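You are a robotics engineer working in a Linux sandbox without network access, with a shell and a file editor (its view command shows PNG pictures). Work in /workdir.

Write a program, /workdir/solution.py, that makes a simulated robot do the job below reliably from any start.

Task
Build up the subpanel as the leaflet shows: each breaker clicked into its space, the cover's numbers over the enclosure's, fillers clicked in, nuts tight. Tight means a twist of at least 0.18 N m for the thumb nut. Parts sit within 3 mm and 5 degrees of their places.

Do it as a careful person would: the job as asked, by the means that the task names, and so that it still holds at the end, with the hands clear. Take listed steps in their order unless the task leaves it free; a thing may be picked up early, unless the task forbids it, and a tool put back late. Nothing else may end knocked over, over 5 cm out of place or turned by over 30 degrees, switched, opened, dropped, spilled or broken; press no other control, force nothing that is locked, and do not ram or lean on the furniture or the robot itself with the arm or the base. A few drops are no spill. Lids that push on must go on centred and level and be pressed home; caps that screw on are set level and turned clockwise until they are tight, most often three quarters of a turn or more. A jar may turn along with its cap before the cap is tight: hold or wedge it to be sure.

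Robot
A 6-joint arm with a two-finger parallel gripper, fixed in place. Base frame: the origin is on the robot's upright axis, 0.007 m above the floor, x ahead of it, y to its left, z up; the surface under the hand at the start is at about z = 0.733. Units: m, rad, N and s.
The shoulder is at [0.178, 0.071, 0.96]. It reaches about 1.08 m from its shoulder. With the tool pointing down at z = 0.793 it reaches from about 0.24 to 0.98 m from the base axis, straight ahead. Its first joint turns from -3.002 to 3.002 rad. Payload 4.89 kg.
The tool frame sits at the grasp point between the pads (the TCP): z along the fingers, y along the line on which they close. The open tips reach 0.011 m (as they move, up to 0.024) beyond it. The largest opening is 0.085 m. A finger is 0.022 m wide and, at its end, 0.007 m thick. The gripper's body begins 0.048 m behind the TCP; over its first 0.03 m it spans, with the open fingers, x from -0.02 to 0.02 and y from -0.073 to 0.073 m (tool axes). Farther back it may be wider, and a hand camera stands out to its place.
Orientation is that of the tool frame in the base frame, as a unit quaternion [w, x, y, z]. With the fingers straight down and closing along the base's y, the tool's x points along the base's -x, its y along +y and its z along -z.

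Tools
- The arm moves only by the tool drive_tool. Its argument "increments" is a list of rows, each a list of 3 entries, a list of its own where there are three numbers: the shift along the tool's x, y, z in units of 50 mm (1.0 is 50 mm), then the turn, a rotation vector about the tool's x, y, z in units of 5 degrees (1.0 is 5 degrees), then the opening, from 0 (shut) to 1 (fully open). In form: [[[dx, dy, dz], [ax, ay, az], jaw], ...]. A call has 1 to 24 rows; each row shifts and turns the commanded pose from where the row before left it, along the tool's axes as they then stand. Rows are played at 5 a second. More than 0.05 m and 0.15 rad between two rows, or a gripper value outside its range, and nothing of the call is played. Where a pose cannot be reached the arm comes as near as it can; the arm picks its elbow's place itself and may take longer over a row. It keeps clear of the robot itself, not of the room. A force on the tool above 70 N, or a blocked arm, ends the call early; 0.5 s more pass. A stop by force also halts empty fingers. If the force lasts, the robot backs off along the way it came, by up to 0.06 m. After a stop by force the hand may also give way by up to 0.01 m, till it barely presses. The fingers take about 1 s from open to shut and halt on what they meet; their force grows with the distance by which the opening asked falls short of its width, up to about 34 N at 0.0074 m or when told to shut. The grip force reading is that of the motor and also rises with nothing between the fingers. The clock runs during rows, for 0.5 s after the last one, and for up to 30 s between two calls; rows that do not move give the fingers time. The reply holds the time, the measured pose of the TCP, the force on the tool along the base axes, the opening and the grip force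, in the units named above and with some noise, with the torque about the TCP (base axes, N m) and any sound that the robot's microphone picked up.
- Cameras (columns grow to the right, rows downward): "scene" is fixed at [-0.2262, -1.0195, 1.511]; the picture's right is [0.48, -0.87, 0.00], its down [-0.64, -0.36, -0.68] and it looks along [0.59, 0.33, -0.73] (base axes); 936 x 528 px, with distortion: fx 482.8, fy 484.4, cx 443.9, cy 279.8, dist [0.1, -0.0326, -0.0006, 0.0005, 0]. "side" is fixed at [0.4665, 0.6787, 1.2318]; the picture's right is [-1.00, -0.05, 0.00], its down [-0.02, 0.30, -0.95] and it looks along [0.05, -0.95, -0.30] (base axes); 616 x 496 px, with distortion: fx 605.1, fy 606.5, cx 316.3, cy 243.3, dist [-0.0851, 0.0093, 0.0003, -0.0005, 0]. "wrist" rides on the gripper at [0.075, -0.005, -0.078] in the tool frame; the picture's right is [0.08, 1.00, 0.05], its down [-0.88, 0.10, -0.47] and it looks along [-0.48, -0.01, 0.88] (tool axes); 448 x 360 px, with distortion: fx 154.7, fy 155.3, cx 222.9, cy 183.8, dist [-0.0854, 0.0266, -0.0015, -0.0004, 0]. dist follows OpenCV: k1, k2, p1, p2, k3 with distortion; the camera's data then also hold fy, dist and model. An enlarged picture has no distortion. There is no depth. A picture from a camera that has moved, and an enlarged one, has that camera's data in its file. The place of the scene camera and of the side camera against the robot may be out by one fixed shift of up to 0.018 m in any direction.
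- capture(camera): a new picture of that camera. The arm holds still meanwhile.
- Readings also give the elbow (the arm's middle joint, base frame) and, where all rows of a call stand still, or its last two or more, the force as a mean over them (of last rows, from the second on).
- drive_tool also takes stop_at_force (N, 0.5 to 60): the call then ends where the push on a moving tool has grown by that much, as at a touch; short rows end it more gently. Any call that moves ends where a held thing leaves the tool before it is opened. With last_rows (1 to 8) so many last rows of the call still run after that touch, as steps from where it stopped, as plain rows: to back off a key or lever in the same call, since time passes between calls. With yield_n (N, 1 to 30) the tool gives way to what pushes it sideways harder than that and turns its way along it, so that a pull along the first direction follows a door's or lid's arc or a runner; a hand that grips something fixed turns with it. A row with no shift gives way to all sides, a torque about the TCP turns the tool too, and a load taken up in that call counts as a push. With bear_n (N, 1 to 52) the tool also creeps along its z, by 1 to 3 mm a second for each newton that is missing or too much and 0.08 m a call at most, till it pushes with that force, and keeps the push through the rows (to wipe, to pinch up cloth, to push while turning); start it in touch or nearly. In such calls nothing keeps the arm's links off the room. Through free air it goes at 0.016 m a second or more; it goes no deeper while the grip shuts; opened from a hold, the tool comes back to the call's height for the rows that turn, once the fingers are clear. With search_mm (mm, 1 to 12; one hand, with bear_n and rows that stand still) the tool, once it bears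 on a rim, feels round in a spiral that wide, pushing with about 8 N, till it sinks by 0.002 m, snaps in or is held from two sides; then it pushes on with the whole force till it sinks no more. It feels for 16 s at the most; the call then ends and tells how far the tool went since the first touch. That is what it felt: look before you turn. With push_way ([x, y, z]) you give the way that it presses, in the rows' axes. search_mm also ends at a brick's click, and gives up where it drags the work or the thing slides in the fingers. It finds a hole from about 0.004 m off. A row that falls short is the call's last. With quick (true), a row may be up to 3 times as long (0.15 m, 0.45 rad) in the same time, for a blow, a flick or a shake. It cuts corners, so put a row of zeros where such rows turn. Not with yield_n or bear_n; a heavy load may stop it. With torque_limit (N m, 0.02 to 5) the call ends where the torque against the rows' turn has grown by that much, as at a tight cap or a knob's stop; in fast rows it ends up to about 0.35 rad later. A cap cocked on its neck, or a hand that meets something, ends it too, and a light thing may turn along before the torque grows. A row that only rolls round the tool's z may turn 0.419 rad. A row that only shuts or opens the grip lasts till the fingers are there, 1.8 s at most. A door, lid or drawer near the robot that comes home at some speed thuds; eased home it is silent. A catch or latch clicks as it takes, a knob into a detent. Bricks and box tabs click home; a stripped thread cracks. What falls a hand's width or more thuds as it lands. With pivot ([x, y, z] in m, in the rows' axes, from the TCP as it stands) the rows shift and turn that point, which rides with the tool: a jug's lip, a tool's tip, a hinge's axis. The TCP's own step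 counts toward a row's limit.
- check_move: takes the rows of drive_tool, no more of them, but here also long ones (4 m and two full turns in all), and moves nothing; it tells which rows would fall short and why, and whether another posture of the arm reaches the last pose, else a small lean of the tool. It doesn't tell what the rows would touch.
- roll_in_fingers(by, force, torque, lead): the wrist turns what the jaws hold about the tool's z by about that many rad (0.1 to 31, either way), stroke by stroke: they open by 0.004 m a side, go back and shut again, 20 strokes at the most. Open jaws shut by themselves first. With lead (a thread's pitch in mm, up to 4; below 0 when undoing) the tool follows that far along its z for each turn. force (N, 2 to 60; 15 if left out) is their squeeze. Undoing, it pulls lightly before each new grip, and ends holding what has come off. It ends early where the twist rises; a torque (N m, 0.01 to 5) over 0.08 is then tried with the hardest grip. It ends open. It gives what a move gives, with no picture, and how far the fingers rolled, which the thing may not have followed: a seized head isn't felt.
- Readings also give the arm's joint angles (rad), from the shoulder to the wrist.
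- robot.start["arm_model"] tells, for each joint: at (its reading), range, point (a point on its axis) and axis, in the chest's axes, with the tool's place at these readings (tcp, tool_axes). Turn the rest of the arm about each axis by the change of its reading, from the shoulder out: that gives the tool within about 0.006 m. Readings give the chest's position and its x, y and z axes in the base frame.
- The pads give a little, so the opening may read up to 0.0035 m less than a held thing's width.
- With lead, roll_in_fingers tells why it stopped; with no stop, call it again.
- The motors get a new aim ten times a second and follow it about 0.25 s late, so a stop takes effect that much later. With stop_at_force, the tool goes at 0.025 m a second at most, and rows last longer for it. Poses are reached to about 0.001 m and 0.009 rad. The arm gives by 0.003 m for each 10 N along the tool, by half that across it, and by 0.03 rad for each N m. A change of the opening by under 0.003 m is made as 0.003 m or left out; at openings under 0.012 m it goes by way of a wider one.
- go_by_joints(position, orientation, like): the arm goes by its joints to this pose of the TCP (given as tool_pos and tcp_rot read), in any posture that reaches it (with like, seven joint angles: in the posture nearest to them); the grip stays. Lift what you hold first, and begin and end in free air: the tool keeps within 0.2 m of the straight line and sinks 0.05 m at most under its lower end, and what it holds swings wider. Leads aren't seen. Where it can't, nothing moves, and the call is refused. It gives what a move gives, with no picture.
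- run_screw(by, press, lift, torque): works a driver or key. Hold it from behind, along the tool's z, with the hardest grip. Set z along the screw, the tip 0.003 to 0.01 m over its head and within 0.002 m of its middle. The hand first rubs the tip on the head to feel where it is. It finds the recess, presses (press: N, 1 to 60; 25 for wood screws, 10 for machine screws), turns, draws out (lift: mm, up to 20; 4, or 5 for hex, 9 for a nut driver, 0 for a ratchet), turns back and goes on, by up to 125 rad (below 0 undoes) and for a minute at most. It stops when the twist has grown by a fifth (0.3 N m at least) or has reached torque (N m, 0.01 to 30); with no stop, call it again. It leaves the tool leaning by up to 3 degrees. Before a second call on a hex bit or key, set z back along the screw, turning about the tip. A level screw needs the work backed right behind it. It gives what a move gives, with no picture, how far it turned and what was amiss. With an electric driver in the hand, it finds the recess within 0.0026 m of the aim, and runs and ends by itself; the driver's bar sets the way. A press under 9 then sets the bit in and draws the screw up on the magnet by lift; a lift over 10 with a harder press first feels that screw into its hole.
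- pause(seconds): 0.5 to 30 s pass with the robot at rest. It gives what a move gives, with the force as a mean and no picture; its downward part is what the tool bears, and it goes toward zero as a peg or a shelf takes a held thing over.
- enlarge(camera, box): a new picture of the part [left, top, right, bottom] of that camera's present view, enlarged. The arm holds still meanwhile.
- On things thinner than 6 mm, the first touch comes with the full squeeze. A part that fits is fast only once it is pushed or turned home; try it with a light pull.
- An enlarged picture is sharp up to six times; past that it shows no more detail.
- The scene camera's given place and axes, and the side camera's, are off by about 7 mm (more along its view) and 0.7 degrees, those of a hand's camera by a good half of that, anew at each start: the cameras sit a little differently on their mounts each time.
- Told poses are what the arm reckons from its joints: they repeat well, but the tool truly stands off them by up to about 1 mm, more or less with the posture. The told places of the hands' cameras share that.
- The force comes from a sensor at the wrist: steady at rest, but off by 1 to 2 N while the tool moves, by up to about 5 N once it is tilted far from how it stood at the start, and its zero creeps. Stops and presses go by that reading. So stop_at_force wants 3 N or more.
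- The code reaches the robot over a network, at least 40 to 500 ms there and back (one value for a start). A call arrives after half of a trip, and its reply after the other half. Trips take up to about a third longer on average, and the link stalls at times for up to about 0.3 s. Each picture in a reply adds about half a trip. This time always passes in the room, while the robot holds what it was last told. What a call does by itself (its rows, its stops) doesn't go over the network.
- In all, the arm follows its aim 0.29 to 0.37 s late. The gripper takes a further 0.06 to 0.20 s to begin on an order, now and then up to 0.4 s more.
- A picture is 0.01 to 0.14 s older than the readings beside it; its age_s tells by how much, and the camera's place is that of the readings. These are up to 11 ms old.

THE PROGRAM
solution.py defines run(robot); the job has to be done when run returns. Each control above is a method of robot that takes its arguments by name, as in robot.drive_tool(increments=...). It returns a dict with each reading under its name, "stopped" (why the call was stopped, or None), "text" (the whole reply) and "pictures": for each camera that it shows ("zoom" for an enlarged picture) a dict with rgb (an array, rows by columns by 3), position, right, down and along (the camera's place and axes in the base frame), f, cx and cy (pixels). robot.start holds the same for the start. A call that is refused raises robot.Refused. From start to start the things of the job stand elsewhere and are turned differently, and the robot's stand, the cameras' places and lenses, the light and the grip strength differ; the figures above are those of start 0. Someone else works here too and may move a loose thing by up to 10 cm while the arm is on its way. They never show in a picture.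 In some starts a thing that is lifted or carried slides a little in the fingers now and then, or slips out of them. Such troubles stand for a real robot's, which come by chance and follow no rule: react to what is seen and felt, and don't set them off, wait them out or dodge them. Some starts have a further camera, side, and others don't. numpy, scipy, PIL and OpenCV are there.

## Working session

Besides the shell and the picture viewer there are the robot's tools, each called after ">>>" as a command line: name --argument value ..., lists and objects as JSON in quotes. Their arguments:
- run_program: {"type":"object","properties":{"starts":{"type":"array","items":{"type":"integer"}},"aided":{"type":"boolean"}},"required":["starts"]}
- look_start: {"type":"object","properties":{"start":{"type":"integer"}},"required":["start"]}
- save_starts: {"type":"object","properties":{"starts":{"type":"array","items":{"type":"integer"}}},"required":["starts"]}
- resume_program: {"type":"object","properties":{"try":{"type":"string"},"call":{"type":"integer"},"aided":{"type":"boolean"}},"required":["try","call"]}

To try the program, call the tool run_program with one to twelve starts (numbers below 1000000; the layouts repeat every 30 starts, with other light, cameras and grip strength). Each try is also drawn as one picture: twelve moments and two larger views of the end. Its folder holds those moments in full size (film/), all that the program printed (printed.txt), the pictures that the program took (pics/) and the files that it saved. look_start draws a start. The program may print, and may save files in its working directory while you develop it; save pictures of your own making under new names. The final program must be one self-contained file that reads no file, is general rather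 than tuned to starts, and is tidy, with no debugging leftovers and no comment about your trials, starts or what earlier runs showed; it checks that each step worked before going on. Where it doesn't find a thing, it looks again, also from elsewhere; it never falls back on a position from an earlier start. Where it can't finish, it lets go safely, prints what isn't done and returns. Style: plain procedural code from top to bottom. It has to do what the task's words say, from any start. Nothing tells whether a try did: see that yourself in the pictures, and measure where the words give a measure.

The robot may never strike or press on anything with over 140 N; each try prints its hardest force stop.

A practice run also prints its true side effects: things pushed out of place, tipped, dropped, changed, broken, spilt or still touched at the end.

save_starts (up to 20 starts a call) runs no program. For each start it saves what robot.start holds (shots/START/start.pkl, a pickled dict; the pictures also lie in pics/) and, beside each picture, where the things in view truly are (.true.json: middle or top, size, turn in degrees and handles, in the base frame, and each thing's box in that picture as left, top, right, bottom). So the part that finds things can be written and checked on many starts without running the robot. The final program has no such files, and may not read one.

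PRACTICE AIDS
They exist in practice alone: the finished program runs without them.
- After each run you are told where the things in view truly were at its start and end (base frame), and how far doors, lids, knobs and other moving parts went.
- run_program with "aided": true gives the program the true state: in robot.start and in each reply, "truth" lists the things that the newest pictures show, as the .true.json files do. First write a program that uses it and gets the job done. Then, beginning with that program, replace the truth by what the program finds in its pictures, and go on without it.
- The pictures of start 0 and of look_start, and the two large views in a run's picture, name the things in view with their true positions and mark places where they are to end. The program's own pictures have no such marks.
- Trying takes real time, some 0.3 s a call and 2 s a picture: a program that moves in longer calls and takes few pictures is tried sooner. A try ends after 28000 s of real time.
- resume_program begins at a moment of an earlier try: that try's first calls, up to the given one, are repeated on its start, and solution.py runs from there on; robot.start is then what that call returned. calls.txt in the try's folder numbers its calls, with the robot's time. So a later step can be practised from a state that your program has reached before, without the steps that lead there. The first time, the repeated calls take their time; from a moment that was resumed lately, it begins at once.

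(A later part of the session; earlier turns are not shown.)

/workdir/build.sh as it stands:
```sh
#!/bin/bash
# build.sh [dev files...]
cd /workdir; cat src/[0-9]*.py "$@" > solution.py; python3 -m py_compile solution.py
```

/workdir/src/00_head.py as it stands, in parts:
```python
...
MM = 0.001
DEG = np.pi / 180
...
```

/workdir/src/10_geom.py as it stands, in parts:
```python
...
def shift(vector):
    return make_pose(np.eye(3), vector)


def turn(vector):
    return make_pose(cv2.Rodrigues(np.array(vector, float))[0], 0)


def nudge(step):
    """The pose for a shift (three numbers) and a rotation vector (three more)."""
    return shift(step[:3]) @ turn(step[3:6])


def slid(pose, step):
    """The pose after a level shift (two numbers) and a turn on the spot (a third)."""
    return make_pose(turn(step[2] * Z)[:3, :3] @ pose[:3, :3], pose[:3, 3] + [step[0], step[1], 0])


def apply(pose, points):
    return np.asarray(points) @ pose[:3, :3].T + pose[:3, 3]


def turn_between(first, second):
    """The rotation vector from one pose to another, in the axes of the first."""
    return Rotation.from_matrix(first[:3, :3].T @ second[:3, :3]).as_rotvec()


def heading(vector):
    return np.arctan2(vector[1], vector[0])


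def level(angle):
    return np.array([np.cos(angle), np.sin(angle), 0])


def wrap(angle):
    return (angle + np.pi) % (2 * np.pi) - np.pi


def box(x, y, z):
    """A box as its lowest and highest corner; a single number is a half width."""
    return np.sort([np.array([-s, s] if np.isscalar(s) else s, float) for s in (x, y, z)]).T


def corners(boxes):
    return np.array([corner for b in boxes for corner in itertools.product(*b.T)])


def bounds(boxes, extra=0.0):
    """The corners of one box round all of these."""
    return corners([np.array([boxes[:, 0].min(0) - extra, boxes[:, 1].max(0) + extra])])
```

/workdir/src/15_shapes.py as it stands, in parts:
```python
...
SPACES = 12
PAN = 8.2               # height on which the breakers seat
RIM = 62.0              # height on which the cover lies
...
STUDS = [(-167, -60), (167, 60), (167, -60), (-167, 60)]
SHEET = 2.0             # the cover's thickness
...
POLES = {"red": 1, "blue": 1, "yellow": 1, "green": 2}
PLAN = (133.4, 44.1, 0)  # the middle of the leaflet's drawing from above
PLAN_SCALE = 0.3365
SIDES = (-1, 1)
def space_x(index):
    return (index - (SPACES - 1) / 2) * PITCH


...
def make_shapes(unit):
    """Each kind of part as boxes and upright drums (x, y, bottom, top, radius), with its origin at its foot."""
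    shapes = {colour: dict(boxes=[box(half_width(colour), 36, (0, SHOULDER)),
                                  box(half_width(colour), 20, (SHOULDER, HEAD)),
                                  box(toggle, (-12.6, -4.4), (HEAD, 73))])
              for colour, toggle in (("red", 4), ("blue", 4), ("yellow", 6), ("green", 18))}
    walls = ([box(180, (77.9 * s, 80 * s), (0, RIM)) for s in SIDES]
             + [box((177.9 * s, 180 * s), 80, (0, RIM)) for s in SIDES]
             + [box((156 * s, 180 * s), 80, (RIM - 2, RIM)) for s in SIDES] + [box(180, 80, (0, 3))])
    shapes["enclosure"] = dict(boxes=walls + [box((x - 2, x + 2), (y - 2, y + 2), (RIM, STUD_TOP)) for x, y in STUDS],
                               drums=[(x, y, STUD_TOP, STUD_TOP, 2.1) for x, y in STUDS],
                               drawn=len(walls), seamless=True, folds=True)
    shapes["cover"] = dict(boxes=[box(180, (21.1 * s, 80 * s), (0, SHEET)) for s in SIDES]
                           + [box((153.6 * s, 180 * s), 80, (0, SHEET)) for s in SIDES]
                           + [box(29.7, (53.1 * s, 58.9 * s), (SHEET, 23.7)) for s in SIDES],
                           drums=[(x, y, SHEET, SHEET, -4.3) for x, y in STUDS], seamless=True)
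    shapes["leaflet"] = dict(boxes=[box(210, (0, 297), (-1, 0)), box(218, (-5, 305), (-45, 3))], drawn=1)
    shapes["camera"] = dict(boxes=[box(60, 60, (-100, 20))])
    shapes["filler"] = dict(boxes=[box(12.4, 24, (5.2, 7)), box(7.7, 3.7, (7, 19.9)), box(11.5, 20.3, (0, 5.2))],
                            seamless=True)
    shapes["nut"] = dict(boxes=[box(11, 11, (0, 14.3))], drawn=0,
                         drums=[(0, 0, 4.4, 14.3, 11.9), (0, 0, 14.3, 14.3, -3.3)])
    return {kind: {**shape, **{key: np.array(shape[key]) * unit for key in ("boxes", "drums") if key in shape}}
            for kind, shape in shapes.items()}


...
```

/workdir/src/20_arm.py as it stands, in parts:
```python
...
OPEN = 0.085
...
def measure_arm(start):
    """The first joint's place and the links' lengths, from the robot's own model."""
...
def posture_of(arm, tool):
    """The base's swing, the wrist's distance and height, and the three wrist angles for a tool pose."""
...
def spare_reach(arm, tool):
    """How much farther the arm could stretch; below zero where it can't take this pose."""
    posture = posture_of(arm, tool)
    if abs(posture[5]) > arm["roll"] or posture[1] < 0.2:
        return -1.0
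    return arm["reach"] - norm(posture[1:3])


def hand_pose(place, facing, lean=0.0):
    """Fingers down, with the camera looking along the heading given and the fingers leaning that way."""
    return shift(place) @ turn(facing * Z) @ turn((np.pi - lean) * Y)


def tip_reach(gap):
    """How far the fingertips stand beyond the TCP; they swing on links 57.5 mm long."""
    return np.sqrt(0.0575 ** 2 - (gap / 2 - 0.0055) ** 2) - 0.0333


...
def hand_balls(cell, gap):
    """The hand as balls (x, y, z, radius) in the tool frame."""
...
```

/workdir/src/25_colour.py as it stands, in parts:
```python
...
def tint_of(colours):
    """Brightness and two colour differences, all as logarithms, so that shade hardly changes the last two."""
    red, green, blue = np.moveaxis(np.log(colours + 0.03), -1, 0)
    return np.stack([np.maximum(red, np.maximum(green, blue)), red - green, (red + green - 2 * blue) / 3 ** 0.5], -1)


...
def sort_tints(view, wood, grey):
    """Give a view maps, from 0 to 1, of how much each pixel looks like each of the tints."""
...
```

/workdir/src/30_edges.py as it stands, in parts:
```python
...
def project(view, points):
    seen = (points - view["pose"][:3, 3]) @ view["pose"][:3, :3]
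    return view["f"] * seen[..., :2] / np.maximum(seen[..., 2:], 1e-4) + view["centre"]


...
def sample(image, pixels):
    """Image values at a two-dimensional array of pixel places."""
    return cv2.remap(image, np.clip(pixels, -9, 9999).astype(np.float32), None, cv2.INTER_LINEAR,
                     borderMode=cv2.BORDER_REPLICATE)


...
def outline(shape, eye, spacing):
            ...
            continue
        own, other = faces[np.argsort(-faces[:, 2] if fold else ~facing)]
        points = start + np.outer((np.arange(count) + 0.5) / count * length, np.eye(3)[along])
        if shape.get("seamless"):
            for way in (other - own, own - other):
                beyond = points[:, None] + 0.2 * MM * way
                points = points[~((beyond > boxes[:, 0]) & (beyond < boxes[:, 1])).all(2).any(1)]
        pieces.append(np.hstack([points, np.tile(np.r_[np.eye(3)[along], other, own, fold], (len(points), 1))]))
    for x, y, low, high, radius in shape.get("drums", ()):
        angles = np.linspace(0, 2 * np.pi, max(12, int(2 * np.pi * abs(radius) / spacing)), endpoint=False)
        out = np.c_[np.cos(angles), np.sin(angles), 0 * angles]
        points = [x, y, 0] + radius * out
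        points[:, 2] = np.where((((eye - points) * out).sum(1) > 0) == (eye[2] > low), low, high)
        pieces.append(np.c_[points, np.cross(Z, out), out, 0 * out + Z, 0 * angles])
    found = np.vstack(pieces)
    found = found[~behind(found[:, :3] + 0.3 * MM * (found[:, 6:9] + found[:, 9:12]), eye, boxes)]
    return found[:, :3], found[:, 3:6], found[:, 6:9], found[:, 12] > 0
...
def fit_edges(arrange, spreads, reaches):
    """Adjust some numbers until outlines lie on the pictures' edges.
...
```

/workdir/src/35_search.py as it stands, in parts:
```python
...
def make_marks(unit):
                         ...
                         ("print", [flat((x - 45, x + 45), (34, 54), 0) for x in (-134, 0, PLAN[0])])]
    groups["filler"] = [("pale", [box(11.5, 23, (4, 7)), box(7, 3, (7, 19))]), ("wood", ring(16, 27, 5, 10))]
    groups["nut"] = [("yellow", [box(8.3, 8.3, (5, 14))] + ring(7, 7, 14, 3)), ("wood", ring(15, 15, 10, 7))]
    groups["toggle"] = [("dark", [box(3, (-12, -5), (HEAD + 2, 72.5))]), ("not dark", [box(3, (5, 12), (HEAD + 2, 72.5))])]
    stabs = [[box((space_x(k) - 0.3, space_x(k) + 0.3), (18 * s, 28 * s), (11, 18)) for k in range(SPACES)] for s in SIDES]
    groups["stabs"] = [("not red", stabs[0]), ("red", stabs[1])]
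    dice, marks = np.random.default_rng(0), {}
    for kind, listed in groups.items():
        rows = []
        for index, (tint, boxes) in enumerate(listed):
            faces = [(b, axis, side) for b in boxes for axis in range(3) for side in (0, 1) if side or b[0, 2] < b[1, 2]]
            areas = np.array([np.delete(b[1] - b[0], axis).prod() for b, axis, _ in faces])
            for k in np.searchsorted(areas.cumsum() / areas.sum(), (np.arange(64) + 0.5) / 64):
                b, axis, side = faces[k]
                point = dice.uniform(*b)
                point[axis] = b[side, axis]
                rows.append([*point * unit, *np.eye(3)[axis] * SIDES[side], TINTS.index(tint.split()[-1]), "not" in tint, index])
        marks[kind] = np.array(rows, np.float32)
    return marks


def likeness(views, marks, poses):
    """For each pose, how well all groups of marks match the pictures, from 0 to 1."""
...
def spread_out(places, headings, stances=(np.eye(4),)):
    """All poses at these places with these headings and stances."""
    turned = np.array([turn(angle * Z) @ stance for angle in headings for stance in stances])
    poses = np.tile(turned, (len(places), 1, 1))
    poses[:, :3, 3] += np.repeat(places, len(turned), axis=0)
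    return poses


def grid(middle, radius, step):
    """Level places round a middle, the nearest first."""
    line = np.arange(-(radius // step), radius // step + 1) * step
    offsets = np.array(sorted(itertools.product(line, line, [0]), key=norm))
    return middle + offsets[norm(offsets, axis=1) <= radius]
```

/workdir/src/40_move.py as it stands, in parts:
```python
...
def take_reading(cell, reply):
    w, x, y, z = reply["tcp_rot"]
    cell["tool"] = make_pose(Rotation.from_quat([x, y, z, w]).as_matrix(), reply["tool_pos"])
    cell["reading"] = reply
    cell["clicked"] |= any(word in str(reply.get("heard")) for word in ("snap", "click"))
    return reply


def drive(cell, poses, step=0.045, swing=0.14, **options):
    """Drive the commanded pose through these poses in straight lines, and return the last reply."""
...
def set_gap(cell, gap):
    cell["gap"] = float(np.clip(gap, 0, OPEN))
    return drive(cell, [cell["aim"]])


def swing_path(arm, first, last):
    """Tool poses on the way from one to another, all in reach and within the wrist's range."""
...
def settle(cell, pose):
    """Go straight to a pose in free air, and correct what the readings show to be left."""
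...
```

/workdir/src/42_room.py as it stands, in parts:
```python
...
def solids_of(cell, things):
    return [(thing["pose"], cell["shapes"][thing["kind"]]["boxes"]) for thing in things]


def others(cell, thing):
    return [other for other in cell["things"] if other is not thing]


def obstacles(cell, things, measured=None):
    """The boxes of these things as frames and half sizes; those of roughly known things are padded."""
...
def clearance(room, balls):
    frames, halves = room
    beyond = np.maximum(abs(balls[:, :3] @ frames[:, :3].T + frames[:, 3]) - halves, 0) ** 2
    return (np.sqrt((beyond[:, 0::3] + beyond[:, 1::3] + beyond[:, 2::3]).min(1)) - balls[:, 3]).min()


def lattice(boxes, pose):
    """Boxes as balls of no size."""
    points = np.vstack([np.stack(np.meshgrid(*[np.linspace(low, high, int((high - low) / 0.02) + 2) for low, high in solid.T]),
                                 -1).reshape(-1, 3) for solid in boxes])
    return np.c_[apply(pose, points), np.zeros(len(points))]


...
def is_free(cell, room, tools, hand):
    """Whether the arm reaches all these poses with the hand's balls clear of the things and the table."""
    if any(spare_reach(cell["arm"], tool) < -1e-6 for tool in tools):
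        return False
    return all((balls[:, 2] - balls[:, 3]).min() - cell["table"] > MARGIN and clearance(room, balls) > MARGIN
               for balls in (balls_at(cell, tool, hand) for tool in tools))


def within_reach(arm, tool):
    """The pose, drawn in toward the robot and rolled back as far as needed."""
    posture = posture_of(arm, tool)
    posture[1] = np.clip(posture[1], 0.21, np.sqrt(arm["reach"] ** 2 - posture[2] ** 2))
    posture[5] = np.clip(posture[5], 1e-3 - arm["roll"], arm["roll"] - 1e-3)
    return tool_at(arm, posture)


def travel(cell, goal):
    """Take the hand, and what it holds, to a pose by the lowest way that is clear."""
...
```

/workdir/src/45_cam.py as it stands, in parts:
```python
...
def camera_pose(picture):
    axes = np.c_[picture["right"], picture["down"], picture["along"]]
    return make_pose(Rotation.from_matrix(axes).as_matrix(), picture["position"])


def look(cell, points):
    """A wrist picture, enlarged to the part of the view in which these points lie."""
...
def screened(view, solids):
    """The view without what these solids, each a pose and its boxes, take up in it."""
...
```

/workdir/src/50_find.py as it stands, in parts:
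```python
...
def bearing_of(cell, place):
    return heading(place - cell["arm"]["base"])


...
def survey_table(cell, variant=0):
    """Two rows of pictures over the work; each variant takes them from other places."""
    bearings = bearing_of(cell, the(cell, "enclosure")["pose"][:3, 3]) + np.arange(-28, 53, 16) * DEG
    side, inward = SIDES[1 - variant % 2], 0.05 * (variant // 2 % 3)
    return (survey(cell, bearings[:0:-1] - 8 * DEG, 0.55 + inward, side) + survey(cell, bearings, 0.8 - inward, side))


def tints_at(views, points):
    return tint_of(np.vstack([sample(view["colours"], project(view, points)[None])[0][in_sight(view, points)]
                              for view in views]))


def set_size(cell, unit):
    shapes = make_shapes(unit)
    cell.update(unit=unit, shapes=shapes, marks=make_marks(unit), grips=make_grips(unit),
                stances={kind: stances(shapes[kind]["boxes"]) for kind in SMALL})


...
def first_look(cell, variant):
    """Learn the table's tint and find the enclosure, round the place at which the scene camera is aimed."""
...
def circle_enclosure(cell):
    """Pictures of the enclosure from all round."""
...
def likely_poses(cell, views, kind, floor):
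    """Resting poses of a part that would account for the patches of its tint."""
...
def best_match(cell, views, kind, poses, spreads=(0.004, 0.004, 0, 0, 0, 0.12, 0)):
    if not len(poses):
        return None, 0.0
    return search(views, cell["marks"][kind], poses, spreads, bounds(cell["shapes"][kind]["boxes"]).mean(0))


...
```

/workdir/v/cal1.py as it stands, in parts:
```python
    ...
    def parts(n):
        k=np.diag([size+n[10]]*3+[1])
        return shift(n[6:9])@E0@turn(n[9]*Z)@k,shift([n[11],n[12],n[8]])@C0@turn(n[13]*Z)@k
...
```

View /workdir/v/a.jpg

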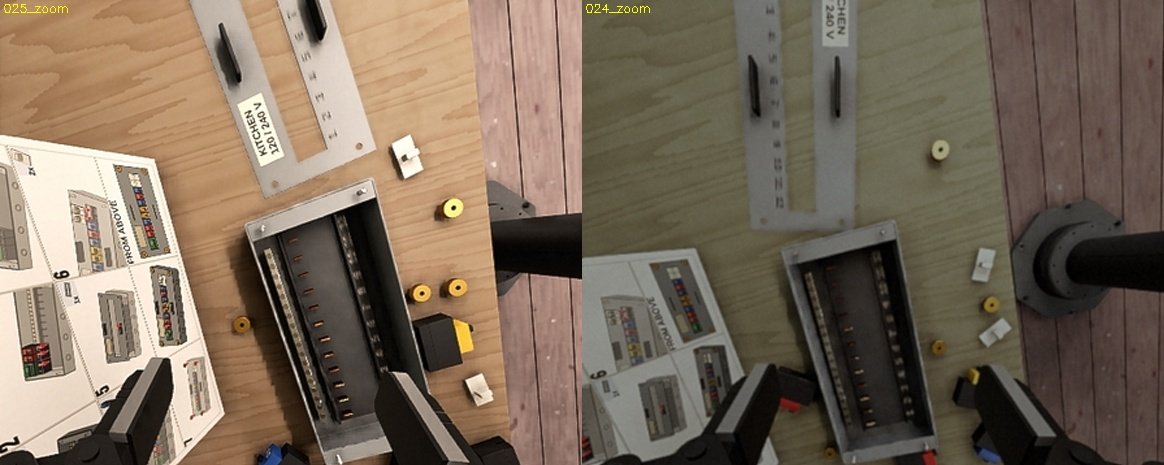

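```bash
cd /workdir && python3 - <<'E'
s=open('src/15_shapes.py').read()
s=s.replace('''    return {kind: {**shape, **{key: np.array(shape[key]) * unit for key in ("boxes", "drums") if key in shape}}
            for kind, shape in shapes.items()}''','''    for kind, shape in shapes.items():
        for key in ("boxes", "drums"):
            shape[key] = np.array(shape.get(key, [])) * (MM if kind == "leaflet" else unit)
    return shapes''')
open('src/15_shapes.py','w').write(s)
s=open('src/30_edges.py').read()
s=s.replace('shape.get("drums", ())','shape["drums"]')
open('src/30_edges.py','w').write(s)
s=open('src/35_search.py').read()
s=s.replace('        rows = []\n','        rows, size = [], MM if kind == "leaflet" else unit\n').replace('*point * unit','*point * size')
open('src/35_search.py','w').write(s)
E
cat > src/52_scene.py <<'E'


def read_leaflet(cell, variant):
    """What goes into each space, from the leaflet's drawing from above: a list of kinds and their places (mm)."""
    drawing = the(cell, "leaflet")["pose"] @ shift(np.array(PLAN) * MM) @ np.diag([PLAN_SCALE * MM] * 3 + [1])
    facing = heading(-drawing[:3, 2])
    place = drawing[:3, 3] - (0.12 + 0.04 * variant) * level(facing) + 0.24 * Z
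    travel(cell, within_reach(cell["arm"], hand_pose(place, facing)))
    view = look(cell, apply(drawing, corners([box(260, 160, 0)])))
    xs, ys = np.meshgrid(np.arange(-250, 251, 2), np.arange(-150, 151, 2))
    flat = sample(view["colours"], project(view, apply(drawing, np.dstack([xs, ys, 0 * xs]))))
    template = np.pad(np.zeros((81, 181), np.float32), 6, constant_values=1)
    _, score, _, (left, top) = cv2.minMaxLoc(cv2.matchTemplate(flat.min(2), template, cv2.TM_CCOEFF_NORMED))
    plate = tint_of(flat[top + 6:top + 87, left + 6:left + 187])
    row = []
    for column in (90 + space_x(np.arange(SPACES)) / 2).round().astype(int):
        light, first, second = np.median(plate[32:49, column - 4:column + 5], (0, 1)) - np.median(plate, (0, 1))
        colour = min(HUES, key=lambda name: abs(wrap(np.arctan2(second, first) - HUES[name] * DEG)))
        row.append("filler" if light > 0.15 and np.hypot(first, second) < 0.3 else colour)
    plan, index = [], 0
    while index < SPACES:
        kind, poles = row[index], POLES.get(row[index], 1)
        if score < 0.5 or row[index:index + poles] != [kind] * poles:
            raise RuntimeError("the leaflet could not be read")
        plan.append((kind, space_x(index + (poles - 1) / 2)))
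        index += poles
    return plan


def list_jobs(plan, unit):
    """The steps in their order; each part has a seat in the frame of what it goes onto."""
    steps = ([(kind, "enclosure", (x, 0, PAN)) for kind, x in plan if kind in POLES] + [("cover", "enclosure", (0, 0, RIM))]
             + [(kind, "cover", (x, 0, SHEET - 5.2)) for kind, x in plan if kind == "filler"]
             + [("nut", "enclosure", (x, y, RIM + SHEET)) for x, y in STUDS])
    return [dict(kind=kind, onto=onto, seat=shift(np.array(place) * unit)) for kind, onto, place in steps]


def take_stock(cell, variant):
    """Calibrate the camera, read the leaflet and find all the parts."""
    cell["things"] = [dict(kind="camera", pose=camera_pose(picture))
                      for name, picture in cell["robot"].start["pictures"].items() if name != "wrist"]
    first_look(cell, variant)
    enclosure, far = the(cell, "enclosure"), survey_table(cell, variant)
    for kind in ("cover", "leaflet"):
        find_large(cell, far[-6:], kind, enclosure["pose"][:3, 3])
    near = circle_enclosure(cell)
    calibrate(cell, near, far)
    cell["wood"] = np.median(tints_at([screened(view, solids_of(cell, cell["things"])) for view in far],
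                                      grid(enclosure["pose"][:3, 3], 0.26, 0.01)), axis=0)
    flanges = [(168 * side, y, RIM) for side in SIDES for y in range(-40, 41, 5)]
    cell["grey"] = np.median(tints_at(far, apply(enclosure["pose"], np.array(flanges) * cell["unit"])), axis=0)
    for view in near + far:
        sort_tints(view, cell["wood"], cell["grey"])
    enclosure["pose"], certainty = right_way_round(cell, near, "stabs", enclosure["pose"])
    if certainty < 0.08:
        raise RuntimeError("it is not clear which way round the enclosure lies")
    cell["jobs"] = list_jobs(read_leaflet(cell, variant), cell["unit"])
    find_parts(cell, far, [job["kind"] for job in cell["jobs"] if job["kind"] in SMALL])
    feet = np.vstack([apply(pose, corners(boxes)) for pose, boxes in solids_of(cell, cell["things"])])
    cell["ground"] = cv2.convexHull(feet[feet[:, 2] < cell["table"] + 5 * MM, :2].astype(np.float32))


# ---------------------------------------------------------------- measuring from close by

def fit_on_level(cell, views, thing, pose, reaches=(6, 4, 2.5, 1.5, 0.8)):
    """A thing's pose after fitting its outline by level moves, and the share of the outline that was seen."""
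    shape, views = cell["shapes"][thing["kind"]], [screened(view, solids_of(cell, others(cell, thing))) for view in views]
    spreads = np.array([1, 1, 1 / abs(shape["boxes"]).max()]) * reaches[0] * MM
    numbers, share = fit_edges(lambda step: [(view, shape, slid(pose, step)) for view in views], spreads, reaches)
    return slid(pose, numbers), share


def measure_part(cell, thing):
    """Measure a loose part from where the hand is."""
    kind, known = thing["kind"], thing["pose"]
    outer = bounds(cell["shapes"][kind]["boxes"], 0.015)
    view = look(cell, apply(known, outer))
    alone = [screened(view, solids_of(cell, others(cell, thing)))]
    if kind == "cover":
        trials = [known[None]]
    else:
        poses = np.concatenate([known[None], likely_poses(cell, alone, kind, cell["table"])])
        middles = poses[:, :2, :3] @ outer.mean(0) + poses[:, :2, 3]
        poses = poses[norm(middles - middles[0], axis=1) < 0.05]
        trials = [poses[poses[:, 2, :3] @ stance[2, :3] > 0.999] for stance in cell["stances"][kind]]
    found = []
    for poses in filter(len, trials):
        pose, share = fit_on_level(cell, [view], thing, best_match(cell, alone, kind, poses)[0])
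        score = likeness(alone, cell["marks"][kind], pose[None])[0]
        found.append((share * score * (1.2 if pose[2, :3] @ known[2, :3] > 0.999 else 1), share, score, pose))
    _, share, score, pose = max(found, key=lambda entry: entry[0])
    if share < 0.45 or score < 0.35:
        raise RuntimeError("it is not where it was seen before")
    thing["pose"] = right_way_round(cell, [view], "toggle", pose)[0] if kind in POLES else pose


def move_panel(cell, change):
    for thing in cell["things"]:
        if thing.get("fitted"):
            thing["pose"] = change @ thing["pose"]


def measure_panel(cell, views, kind, reaches):
    """Update the place of the whole panel from the outline of the enclosure or of the fitted cover."""
    thing = the(cell, kind)
    pose, share = fit_on_level(cell, views, thing, thing["pose"], reaches)
    if share < 0.45:
        raise RuntimeError(f"the {kind} is not where it was seen before")
    move_panel(cell, pose @ inv(thing["pose"]))


def view_panel(cell):
    """A picture of the whole panel from above its middle."""
    pose = the(cell, "enclosure")["pose"]
    room, hand = obstacles(cell, cell["things"]), hand_balls(cell, cell["gap"])
    facings = sorted(heading(pose[:3, 1]) + np.array([0, np.pi]), key=lambda angle: level(angle) @ cell["aim"][:3, 0])
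    tools = [hand_pose(pose[:3, 3] + height * Z + 0.04 * level(facing), facing, -22 * DEG)
             for height in (0.2, 0.27, 0.34) for facing in facings]
    tools = [within_reach(cell["arm"], tool) for tool in tools]
    travel(cell, next((tool for tool in tools if is_free(cell, room, [tool], hand)), tools[-1]))
    return look(cell, apply(pose, bounds(cell["shapes"]["enclosure"]["boxes"], 0.01)))


def measure_held(cell):
    """Measure how the part lies in the fingers, and return the picture."""
    held, tool = cell["held"], cell["tool"]
    shape, before = cell["shapes"][held["kind"]], held["in hand"]
    view = look(cell, apply(tool @ before, bounds(shape["boxes"], 0.015)))
    pads = shift((tip_reach(cell["reading"]["finger_gap"]) - 6 * MM) * Z)

    def in_hand(step):
        return pads @ nudge(step) @ inv(pads) @ before

    spreads = (2 * MM, 0.3 * MM, 1 * MM, 0.01, 0.04, 0.01)
    numbers, share = fit_edges(lambda step: [(view, shape, tool @ in_hand(step))], spreads, (6, 4, 2.5, 1.5, 0.8))
    if share < 0.4:
        raise RuntimeError("it has slipped in the fingers")
    held["in hand"] = in_hand(numbers)
    return view
E
cat > src/60_plan.py <<'E'


# ---------------------------------------------------------------- choosing grips and resting places

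def seat_of(cell, job):
    return the(cell, job["onto"])["pose"] @ job["seat"]


def opening(grip):
    return min(grip["width"] + 0.016, OPEN)


def backed_off(cell, tool):
    """The pose from which the fingers go straight in to a grip."""
    return tool @ shift(-np.clip((cell["table"] + HOVER + 0.02 - tool[2, 3]) / -tool[2, 2], 0.06, 0.1) * Z)


def comes_from_above(pose, grip):
    axes = (pose @ grip["spin"] @ grip["pose"])[2, :3]
    return axes[2] < -0.48 and abs(axes[1]) < 0.2


def can_grip(cell, room, pose, grip):
    """Whether the fingers can go in to a part with this grip, close, and lift it."""
    tool = pose @ grip["spin"] @ grip["pose"]
    if not comes_from_above(pose, grip) or spare_reach(cell["arm"], shift(0.03 * Z) @ tool) < 3 * MM:
        return False
    return (is_free(cell, room, np.linspace(tool, backed_off(cell, tool), 4), hand_balls(cell, opening(grip)))
            and is_free(cell, room, [tool], hand_balls(cell, grip["width"] + 2.1 * MARGIN)))


def seating(cell, job, grip):
    """The part's pose in its seat, of those that look alike, that the hand can best give it with this grip."""
    room, seat = obstacles(cell, cell["things"]), seat_of(cell, job)
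    spins = [other for other in cell["grips"][job["kind"]] if grip["final"] and np.array_equal(other["pose"], grip["pose"])]
    spins.sort(key=lambda other: abs(posture_of(cell["arm"], seat @ other["spin"] @ other["pose"])[5]))
    return next((other["spin"] for other in spins if can_grip(cell, room, seat, other)), None)


def on_ground(cell, points, inset):
    return all(cv2.pointPolygonTest(cell["ground"], (float(x), float(y)), True) > inset for x, y in points[:, :2])


def resting_place(cell, thing, grips, finals):
    """A grip, and a pose on the table in which the part is nearer to being fitted than it is now."""
    kind, pose, room = thing["kind"], thing["pose"], obstacles(cell, others(cell, thing))
    boxes, all_stances = cell["shapes"][kind]["boxes"], cell["stances"][kind]
    middle = np.r_[apply(pose, bounds(boxes).mean(0))[:2], cell["table"]]
    radius = norm(np.ptp(bounds(boxes), axis=0)) / 2
    spots = [spot for spot in grid(middle, 0.5, 0.03) if on_ground(cell, spot[None], 0.03)
             and norm((spot - cell["arm"]["base"])[:2]) < 0.87 and clearance(room, np.r_[spot + 0.01 * Z, radius][None]) > 0]
    for stance in all_stances:
        if stance[2, 2] < pose[2, 2] - 0.01:
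            break
        onward = [grip for grip in cell["grips"][kind] if comes_from_above(stance, grip)
                  and any(better[2, 2] > stance[2, 2] + 0.01 and comes_from_above(better, grip) for better in all_stances)]
        usable = [grip for grip in grips if comes_from_above(stance, grip)]
        usable.sort(key=lambda grip: round(max((p @ grip["spin"] @ grip["pose"])[2, 2] for p in (pose, stance)), 2))
        for spot, grip in itertools.product(spots[:5] + spots[5:125:5], usable[:6]):
            for target in sorted(spread_out([spot], np.arange(0, 360, 30) * DEG, [stance]), key=lambda p: norm(turn_between(pose, p))):
                if can_grip(cell, room, target, grip) and any(can_grip(cell, room, target, after) for after in onward or finals):
                    return grip, target
    return None


def sliding_place(cell, thing, grips, is_good):
    """A grip, and the nearest good pose to which the cover, alone or with the whole panel, can be slid."""
    pose, boxes = thing["pose"], cell["shapes"]["cover"]["boxes"]
    still = [other for other in others(cell, thing) if not (other.get("fitted") and thing.get("fitted"))]
    room, steps = obstacles(cell, still), itertools.product(grid(0 * Z, 0.2, 0.015), np.array([0, 10, -10, 20, -20]) * DEG)
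    steps = sorted((np.r_[way[:2], angle] for way, angle in steps), key=lambda step: norm(step * [1, 1, 0.2]))
    for barriers in (still, [other for other in still if other["kind"] not in SMALL]):
        barrier = obstacles(cell, barriers)
        for step in steps:
            target = slid(pose, step)
            if not (on_ground(cell, target[None, :3, 3], 0.06) and is_good(target)):
                continue
            swept = [lattice(boxes, slid(pose, share * step)) * [1, 1, 0, 0] + [0, 0, cell["table"] + 5 * MM, 0]
                     for share in np.linspace(1, 0, 6, endpoint=False)]
            if all(clearance(barrier, balls) > MARGIN for balls in swept):
                for grip in grips:
                    if can_grip(cell, room, target, grip):
                        return grip, target
    return None


def possible_grips(cell, thing):
    room = obstacles(cell, cell["things"], thing)
    return [grip for grip in cell["grips"][thing["kind"]] if can_grip(cell, room, thing["pose"], grip)]


def plan_move(cell, thing, job):
    """A grip for the part, and the pose to move it to first, or None if that grip takes it to its seat."""
    grips = possible_grips(cell, thing)
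    finals = [grip for grip in cell["grips"][thing["kind"]] if grip["final"] and seating(cell, job, grip) is not None]
    direct = [grip for grip in grips if any(grip is final for final in finals)]
    if direct:
        tools = [thing["pose"] @ grip["spin"] @ grip["pose"] for grip in direct]
        rolls = [posture_of(cell["arm"], tool)[5] - posture_of(cell["arm"], cell["aim"])[5] for tool in tools]
        return direct[np.argmin([1000 * tool[2, 2] + abs(roll) for tool, roll in zip(tools, rolls)])], None
    if thing["kind"] != "cover":
        return resting_place(cell, thing, grips, finals)
    room = obstacles(cell, others(cell, thing))
    outward = shift(0.01 * level(bearing_of(cell, thing["pose"][:3, 3])))
    return sliding_place(cell, thing, grips, lambda pose: any(can_grip(cell, room, outward @ pose, grip) for grip in finals))
E
cat > src/65_handle.py <<'E'


# ---------------------------------------------------------------- taking and putting down

def is_holding(cell, grip):
    return -5 * MM < cell["reading"]["finger_gap"] - grip["width"] < 2.5 * MM and cell["reading"]["finger_gap"] > 1.5 * MM


def close_on(cell, thing, grip):
    """Go in to a part from the backed-off pose, and close the fingers on it."""
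    tool = thing["pose"] @ grip["spin"] @ grip["pose"]
    if drive(cell, [tool], step=0.004, stop_at_force=7)["stopped"]:
        raise RuntimeError("the fingers met something on their way to it")
    settle(cell, tool)
    set_gap(cell, 0)
    if not is_holding(cell, grip):
        raise RuntimeError("the fingers missed it")


def pick_up(cell, thing, grip):
    close_on(cell, thing, grip)
    cell["things"] = others(cell, thing)
    cell["held"] = {"kind": thing["kind"], "grip": grip, "in hand": inv(grip["pose"]), "from": thing["pose"]}
    if drive(cell, [shift(0.03 * Z) @ cell["aim"]], step=0.012)["stopped"] or not is_holding(cell, grip):
        raise RuntimeError("it slipped out of the fingers")


def let_go(cell):
    """Open the fingers a little and draw them back."""
    cell["held"], cell["aim"] = None, cell["aim"]
    set_gap(cell, cell["reading"]["finger_gap"] + 0.016)
    drive(cell, [cell["aim"] @ shift(-0.03 * Z)], step=0.01)
    drive(cell, [within_reach(cell["arm"], cell["aim"] @ shift(-0.03 * Z))])


def touch_down(cell, tool, beyond):
    """Lower the hand gently toward a pose, and a little beyond; return how far above it the touch came."""
    for height, step in ((0.02, 0.004), (-beyond, 0.0015)):
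        if cell["aim"][2, 3] > tool[2, 3] + height and drive(cell, [shift(height * Z) @ tool], step=step, stop_at_force=5)["stopped"]:
            break
    if not is_holding(cell, cell["held"]["grip"]):
        raise RuntimeError("it slipped out of the fingers")
    return cell["tool"][2, 3] - tool[2, 3]


def put_down(cell, pose):
    """Set the held part on the table, and return it as a known thing."""
    held = cell["held"]
    tool = pose @ held["grip"]["spin"] @ held["grip"]["pose"]
    travel(cell, shift(0.03 * Z) @ tool)
    touch_down(cell, tool, 4 * MM)
    let_go(cell)
    cell["things"].append(dict(kind=held["kind"], pose=pose))
    return cell["things"][-1]


def slide(cell, thing, grip, pose):
    """Slide the cover by a handle, with the whole panel if it is fitted."""
    close_on(cell, thing, grip)
    change = pose @ inv(thing["pose"])
    stopped = drive(cell, [change @ cell["aim"]], step=0.005, swing=0.03, stop_at_force=45)["stopped"]
    drive(cell, [cell["tool"]])
    let_go(cell)
    if stopped:
        raise RuntimeError("it would not slide")
    if thing.get("fitted"):
        move_panel(cell, change)
    thing["pose"] = pose


def hover_for(cell, thing, grip):
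    """Bring the open hand before a part; return whether it had to go far for that."""
    goal, before = backed_off(cell, thing["pose"] @ grip["spin"] @ grip["pose"]), cell["aim"]
    cell["gap"] = opening(grip)
    travel(cell, goal)
    return norm(goal[:3, 3] - before[:3, 3]) > 0.025 or norm(turn_between(before, goal)) > 0.35


def fetch(cell, job):
    """Get a part for a job into the hand, after standing it up or moving it into reach where that is needed."""
    for _ in range(6):
        choice = [thing for thing in cell["things"] if thing["kind"] == job["kind"] and not thing.get("fitted")]
        choice.sort(key=lambda thing: norm(thing["pose"][:3, 3] - cell["aim"][:3, 3]) - thing["pose"][2, 2])
        thing, plan = next(((thing, plan) for thing in choice for plan in [plan_move(cell, thing, job)] if plan), (None, None))
        for count in range(4):
            if not plan:
                raise RuntimeError("no way to grip it was found" if choice else "it was not found")
            if not hover_for(cell, thing, plan[0]) and count or count == 3:
                break
            measure_part(cell, thing)
            plan = plan_move(cell, thing, job)
        grip, target = plan
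        if target is None:
            return pick_up(cell, thing, grip)
        if thing["kind"] == "cover":
            slide(cell, thing, grip, target)
        else:
            pick_up(cell, thing, grip)
            put_down(cell, target)
    raise RuntimeError("it would not stay upright")
E
cat > src/70_fit.py <<'E'


# ---------------------------------------------------------------- fitting

def bring_over_seat(cell, job):
    """Carry the held part over its seat, measure both, and return the tool's pose with the part home."""
    held = cell["held"]
    spin = seating(cell, job, held["grip"])
    seat = seat_of(cell, job)
    rise = max(cell["table"] + HOVER - seat[2, 3], 0.03)
    travel(cell, within_reach(cell["arm"], shift(rise * Z) @ seat @ spin @ held["grip"]["pose"]))
    views = [measure_held(cell), look(cell, apply(seat, corners([box(0.2, 0.12, 0)])))]
    hidden = [(cell["tool"] @ held["in hand"], cell["shapes"][held["kind"]]["boxes"])]
    measure_panel(cell, [screened(view, hidden) for view in views], job["onto"], (4, 2.5, 1.5, 0.8))
    return seat_of(cell, job) @ spin @ inv(held["in hand"])


def press_home(cell, limit):
    """Press down in small steps until the part clicks, then ease off."""
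    for _ in range(20):
        if cell["clicked"] or cell["reading"]["contact_force"][2] > limit:
            break
        drive(cell, [shift(-2 * MM * Z) @ cell["aim"]])
    drive(cell, [shift((cell["tool"][2, 3] - cell["aim"][2, 3]) * Z) @ cell["aim"]], step=0.005)
    return cell["clicked"]


def set_in(cell, job, home):
    """Lower the held part into its seat, feeling round for it where it lands on a rim."""
    kind = job["kind"]
    clear, entered = {"cover": (22, 7), "filler": (9, 3.5), "nut": (20, 10)}.get(kind, (17, 6))
    aside = 3 * MM * seat_of(cell, job)[:3, 0] * (kind in POLES)
    drive(cell, [within_reach(cell["arm"], shift(aside + (cell["aim"][2, 3] - home[2, 3]) * Z) @ home)])
    if drive(cell, [shift(aside + clear * MM * Z) @ home], step=0.004, stop_at_force=6)["stopped"]:
        raise RuntimeError("it met something above its seat")
    cell["clicked"] = False
    for offset in grid(0 * Z, 3.5 * MM, 1.5 * MM):
        tool = shift(offset + aside / 8) @ home
        settle(cell, shift(clear * MM * Z) @ tool)
        if touch_down(cell, tool, 3 * MM) < entered * MM:
            if kind in ("cover", "nut") or press_home(cell, 58):
                return tool
        drive(cell, [shift(clear * MM * Z) @ tool], step=0.006)
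    raise RuntimeError("it would not go into its seat")


def free_rolls(cell, home):
    """The longest run of wrist angles through which the hand can turn about a stud."""
    room, hand, now = obstacles(cell, [the(cell, "leaflet")]), hand_balls(cell, 0.04) + [0, 0, 0, 0.002], posture_of(cell["arm"], home)[5]
    runs = itertools.groupby(np.linspace(-2.8, 2.8, 29), lambda roll: is_free(cell, room, [home @ turn((roll - now) * Z)], hand))
    return np.array(max((list(run) for free, run in runs if free), key=len)) - now


def tighten(cell, home):
    """Run the nut down its stud stroke by stroke, until it holds against a twist well over the one asked."""
    rolls, gap, turned, twist = free_rolls(cell, home), opening(cell["held"]["grip"]), 0.0, 0.0
    cell["held"] = None
    while twist < 0.33 and turned < 75:
        set_gap(cell, gap)
        start = shift((2 * MM + max(4 * MM - turned * LEAD, 0)) * Z) @ home
        drive(cell, swing_path(cell["arm"], cell["aim"], start @ turn(rolls[0] * Z)))
        idle = cell["reading"]
        set_gap(cell, 0)
        push = np.subtract(cell["reading"]["contact_force"], idle["contact_force"]) * [1, 1, 0]
        home, start = (shift(np.clip(push * 0.12, -1.5, 1.5) * MM) @ pose for pose in (home, start))
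        angle = rolls[0]
        while twist < 0.33 and angle < rolls[-1] - 0.15:
            angles = np.arange(angle, rolls[-1], 0.06 if twist > 0.15 else 0.12)[1:2 if twist > 0.15 else 25]
            reply = drive(cell, [start @ nudge([0, 0, MM + (a - rolls[0]) * LEAD, 0, 0, a]) for a in angles], torque_limit=0.22)
            twist = reply["ft_torque"][2] - idle["ft_torque"][2]
            angle = max(angles[0], rolls[0] + reply["joint angles"][6] - idle["joint angles"][6]) if reply["stopped"] else angles[-1]
        turned += angle - rolls[0]
    drive(cell, [cell["tool"]])
    if twist < 0.2 or turned < 15:
        raise RuntimeError("it would not run down and tighten")


def pull_into_reach(cell):
    """Slide the panel toward the robot until the hand can stand upright over every free stud."""
    cover, grip = the(cell, "cover"), cell["grips"]["nut"][0]
    seats = [inv(cover["pose"]) @ seat_of(cell, job) for job in cell["jobs"]]

    def is_good(pose):
        places = [apply(pose @ seat, grip["pose"][:3, 3]) + 0.03 * Z for seat in seats]
        return all(spare_reach(cell["arm"], hand_pose(place, bearing_of(cell, place))) > 0.015 for place in places)

    plan = sliding_place(cell, cover, possible_grips(cell, cover), is_good)
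    if not plan:
        raise RuntimeError("its stud is out of reach")
    hover_for(cell, cover, plan[0])
    slide(cell, cover, *plan)
    measure_panel(cell, [view_panel(cell)], "cover", (16, 12, 8, 4, 2, 1))


def do_job(cell, job):
    kind = job["kind"]
    if kind == "nut" and seating(cell, job, cell["grips"]["nut"][0]) is None:
        pull_into_reach(cell)
    fetch(cell, job)
    home = set_in(cell, job, bring_over_seat(cell, job))
    if kind == "nut":
        tighten(cell, home)
    let_go(cell)
    cell["things"].append(dict(kind=kind, pose=seat_of(cell, job), fitted=True))
    cell["jobs"].pop(0)
    measure_panel(cell, [view_panel(cell)], "enclosure" if kind in POLES else "cover", (8, 5, 3, 1.5, 0.8))
E
sed -i 's/^SHEET = 2.0 .*/&\nLEAD = MM \/ (2 * np.pi)  # how far a nut goes for each radian (m)/' src/15_shapes.py
cat > src/90_run.py <<'E'


# ---------------------------------------------------------------- the job

def set_up(robot):
    """All that the program knows, in one dictionary."""
    cell = dict(robot=robot, arm=measure_arm(robot.start), correction=np.eye(4), gap=OPEN, table=0.74,
                things=[], jobs=None, held=None, clicked=False)
    take_reading(cell, robot.start)
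    cell["aim"] = cell["tool"]
    cell["mount"] = inv(cell["tool"]) @ camera_pose(robot.start["pictures"]["wrist"])
    set_size(cell, MM)
    return cell


def empty_hand(cell):
    """Put back whatever the hand holds, and raise it."""
    held = cell["held"]
    if held and is_holding(cell, held["grip"]):
        drive(cell, [within_reach(cell["arm"], shift(max(cell["table"] + 0.18 - cell["aim"][2, 3], 0) * Z) @ cell["aim"])], step=0.01)
        put_down(cell, held["from"])
    else:
        let_go(cell)
    drive(cell, [within_reach(cell["arm"], shift(max(cell["table"] + 0.16 - cell["aim"][2, 3], 0) * Z) @ cell["aim"])])


def look_again(cell, variant):
    """Find all loose things anew."""
    views = survey_table(cell, variant)
    cell["things"] = [thing for thing in cell["things"] if thing.get("fitted") or thing["kind"] not in SMALL]
    find_parts(cell, views, [job["kind"] for job in cell["jobs"] if job["kind"] in SMALL])


def run(robot):
    cell, failures = set_up(robot), 0
    while cell["jobs"] != [] and failures < 3:
        try:
            if cell["jobs"] is None:
                take_stock(cell, failures)
            else:
                if failures:
                    empty_hand(cell)
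                    look_again(cell, failures - 1)
                do_job(cell, cell["jobs"][0])
            failures = 0
        except (RuntimeError, robot.Refused) as trouble:
            failures += 1
            print(f"Trouble with the {cell['jobs'][0]['kind'] if cell['jobs'] else 'survey'}: {trouble}")
    print("Not done:", [job["kind"] for job in cell["jobs"] or []])
E
cat > dev/trace.py <<'E'


# ---- development tracing
import pickle,builtins,sys,traceback,time as _t
np.set_printoptions(precision=1,suppress=True,linewidth=200)
LOG=[];CELL={};FRAMES=[]
def log(*a):
    c=CELL.get('c')
    with open('log.txt','a') as f: builtins.print('%5.0f'%(c['reading']['time_s'] if c else 0),*a,file=f)
def print(*a): log('PRINT',*a);builtins.print(*[str(x)[:110] for x in a])
def snap(cell): return {k:([dict(t) for t in v] if k=='things' else dict(v) if k=='held' and v else list(v) if k=='jobs' and v else v) for k,v in cell.items() if k not in('robot','shapes','marks','grips','stances','reading')}
_mv=make_view
def make_view(cell,picture):
    f=sys._getframe(2);tag=f.f_code.co_name
    p=dict(picture);p['rgb']=cv2.imencode('.png',p['rgb'])[1]
    LOG.append(dict(picture=p,gap=cell['reading']['finger_gap'],tag=tag,state=snap(cell),truth=CELL.get('truth')))
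    v=_mv(cell,picture);v['n']=len(LOG)-1;return v
class Spy:
    def __init__(s,r): s.r=r;s.n=0
    def __getattr__(s,k):
        a=getattr(s.r,k)
        if k in('start','Refused'): return a
        def call(**o):
            r=a(**o);s.n+=1
            if r.get('truth'): CELL['truth']=r['truth']
            if r.get('heard') or (r.get('stopped') and not('stop_at_force' in o or 'torque_limit' in o)): log('  call',s.n,'heard',r.get('heard'),'stopped',r.get('stopped'))
            if 'tool_pos' in r:
                with open('moves.txt','a') as f: builtins.print(s.n,'%.0f'%r['time_s'],sys._getframe(2).f_code.co_name,np.array(r['tool_pos'])*1e3,'F',np.array(r['contact_force']),'T',np.array(r['ft_torque'])*100,'gap %.1f'%(r['finger_gap']*1e3),(r['stopped'] or '')[:40],r.get('heard') or '',file=f)
            return r
        return call
_su=set_up
def set_up(robot):
    CELL['c']=_su(robot);return CELL['c']
def P(p): return '%s h%.1f up%s'%(p[:3,3]*1e3,heading(p[:3,1])/DEG-90,p[2,:3]) if p is not None else None
def D(a,b): return '%s %s'%((inv(a)@b)[:3,3]*1e3,turn_between(a,b)/DEG)
def G(g): return 'w%.0f z%s'%(g['width']*1e3,g['pose'][:3,2])
SHOW=dict(
 find_large=lambda l:(l['kind'],'%.2f'%l['score']),
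 calibrate=lambda l:('%.2f'%l['share'],l['numbers'][:3]*1e3,'unit %.4f table %.4f'%(l['cell']['unit']*1e3,l['cell']['table']),P(l['enclosure']['pose'])),
 read_leaflet=lambda l:('%.2f'%l['score'],''.join(k[0] for k in l['row'])),
 find_parts=lambda l:['%s%.2f'%(t['kind'][0],t['score']) for t in l['cell']['things'] if 'score' in t],
 right_way_round=lambda l:(l['feature'],l['scores']*100),
 measure_part=lambda l:(l['kind'],'sh %.2f sc %.2f'%(l['share'],l['score']),D(l['known'],l['pose'])),
 measure_panel=lambda l:(l['kind'],'sh %.2f'%l['share'],P(l['pose'])),
 measure_held=lambda l:('sh %.2f'%l['share'],l['numbers'][:3]*1e3,l['numbers'][3:]/DEG),
 close_on=lambda l:(l['thing']['kind'],P(l['thing']['pose']),G(l['grip']),'gap %.1f'%(l['cell']['reading']['finger_gap']*1e3)),
 touch_down=lambda l:('%.1f'%((l['cell']['tool'][2,3]-l['tool'][2,3])*1e3),np.array(l['cell']['reading']['contact_force'])),
 press_home=lambda l:(l['cell']['clicked'],l['_']),
 put_down=lambda l:(P(l['pose']),),slide=lambda l:(P(l['pose']),),
 tighten=lambda l:('turned %.1f twist %.2f'%(l['turned'],l['twist']),),
 do_job=lambda l:(l['kind'],'left',len(l['cell']['jobs']),'=========='))
def _tracer(frame,event,arg):
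    if frame.f_code.co_name not in SHOW: return None
    frame.f_trace_lines=False
    def local(fr,ev,a):
        if ev=='return':
            try: o=SHOW[fr.f_code.co_name](fr.f_locals)
            except Exception as e: o=('?',repr(e))
            log(fr.f_code.co_name,'v%d c%d'%(len(LOG)-1,CELL['c']['robot'].n),*o)
        return local
    return local
_run=run
def run(robot):
    sys.settrace(_tracer)
    try: _run(Spy(robot))
    except Exception: log(traceback.format_exc());builtins.print('CRASH',traceback.format_exc()[-150:])
    sys.settrace(None)
    pickle.dump(dict(log=LOG,start=dict(robot.start),end=snap(CELL['c'])),open('views.pkl','wb'))
E
cat > dev/stock.py <<'E'
def do_job(cell,job):
    kind='x';cell['jobs']=[]
E
./build.sh dev/trace.py dev/stock.py
```

```text
(no output)
```

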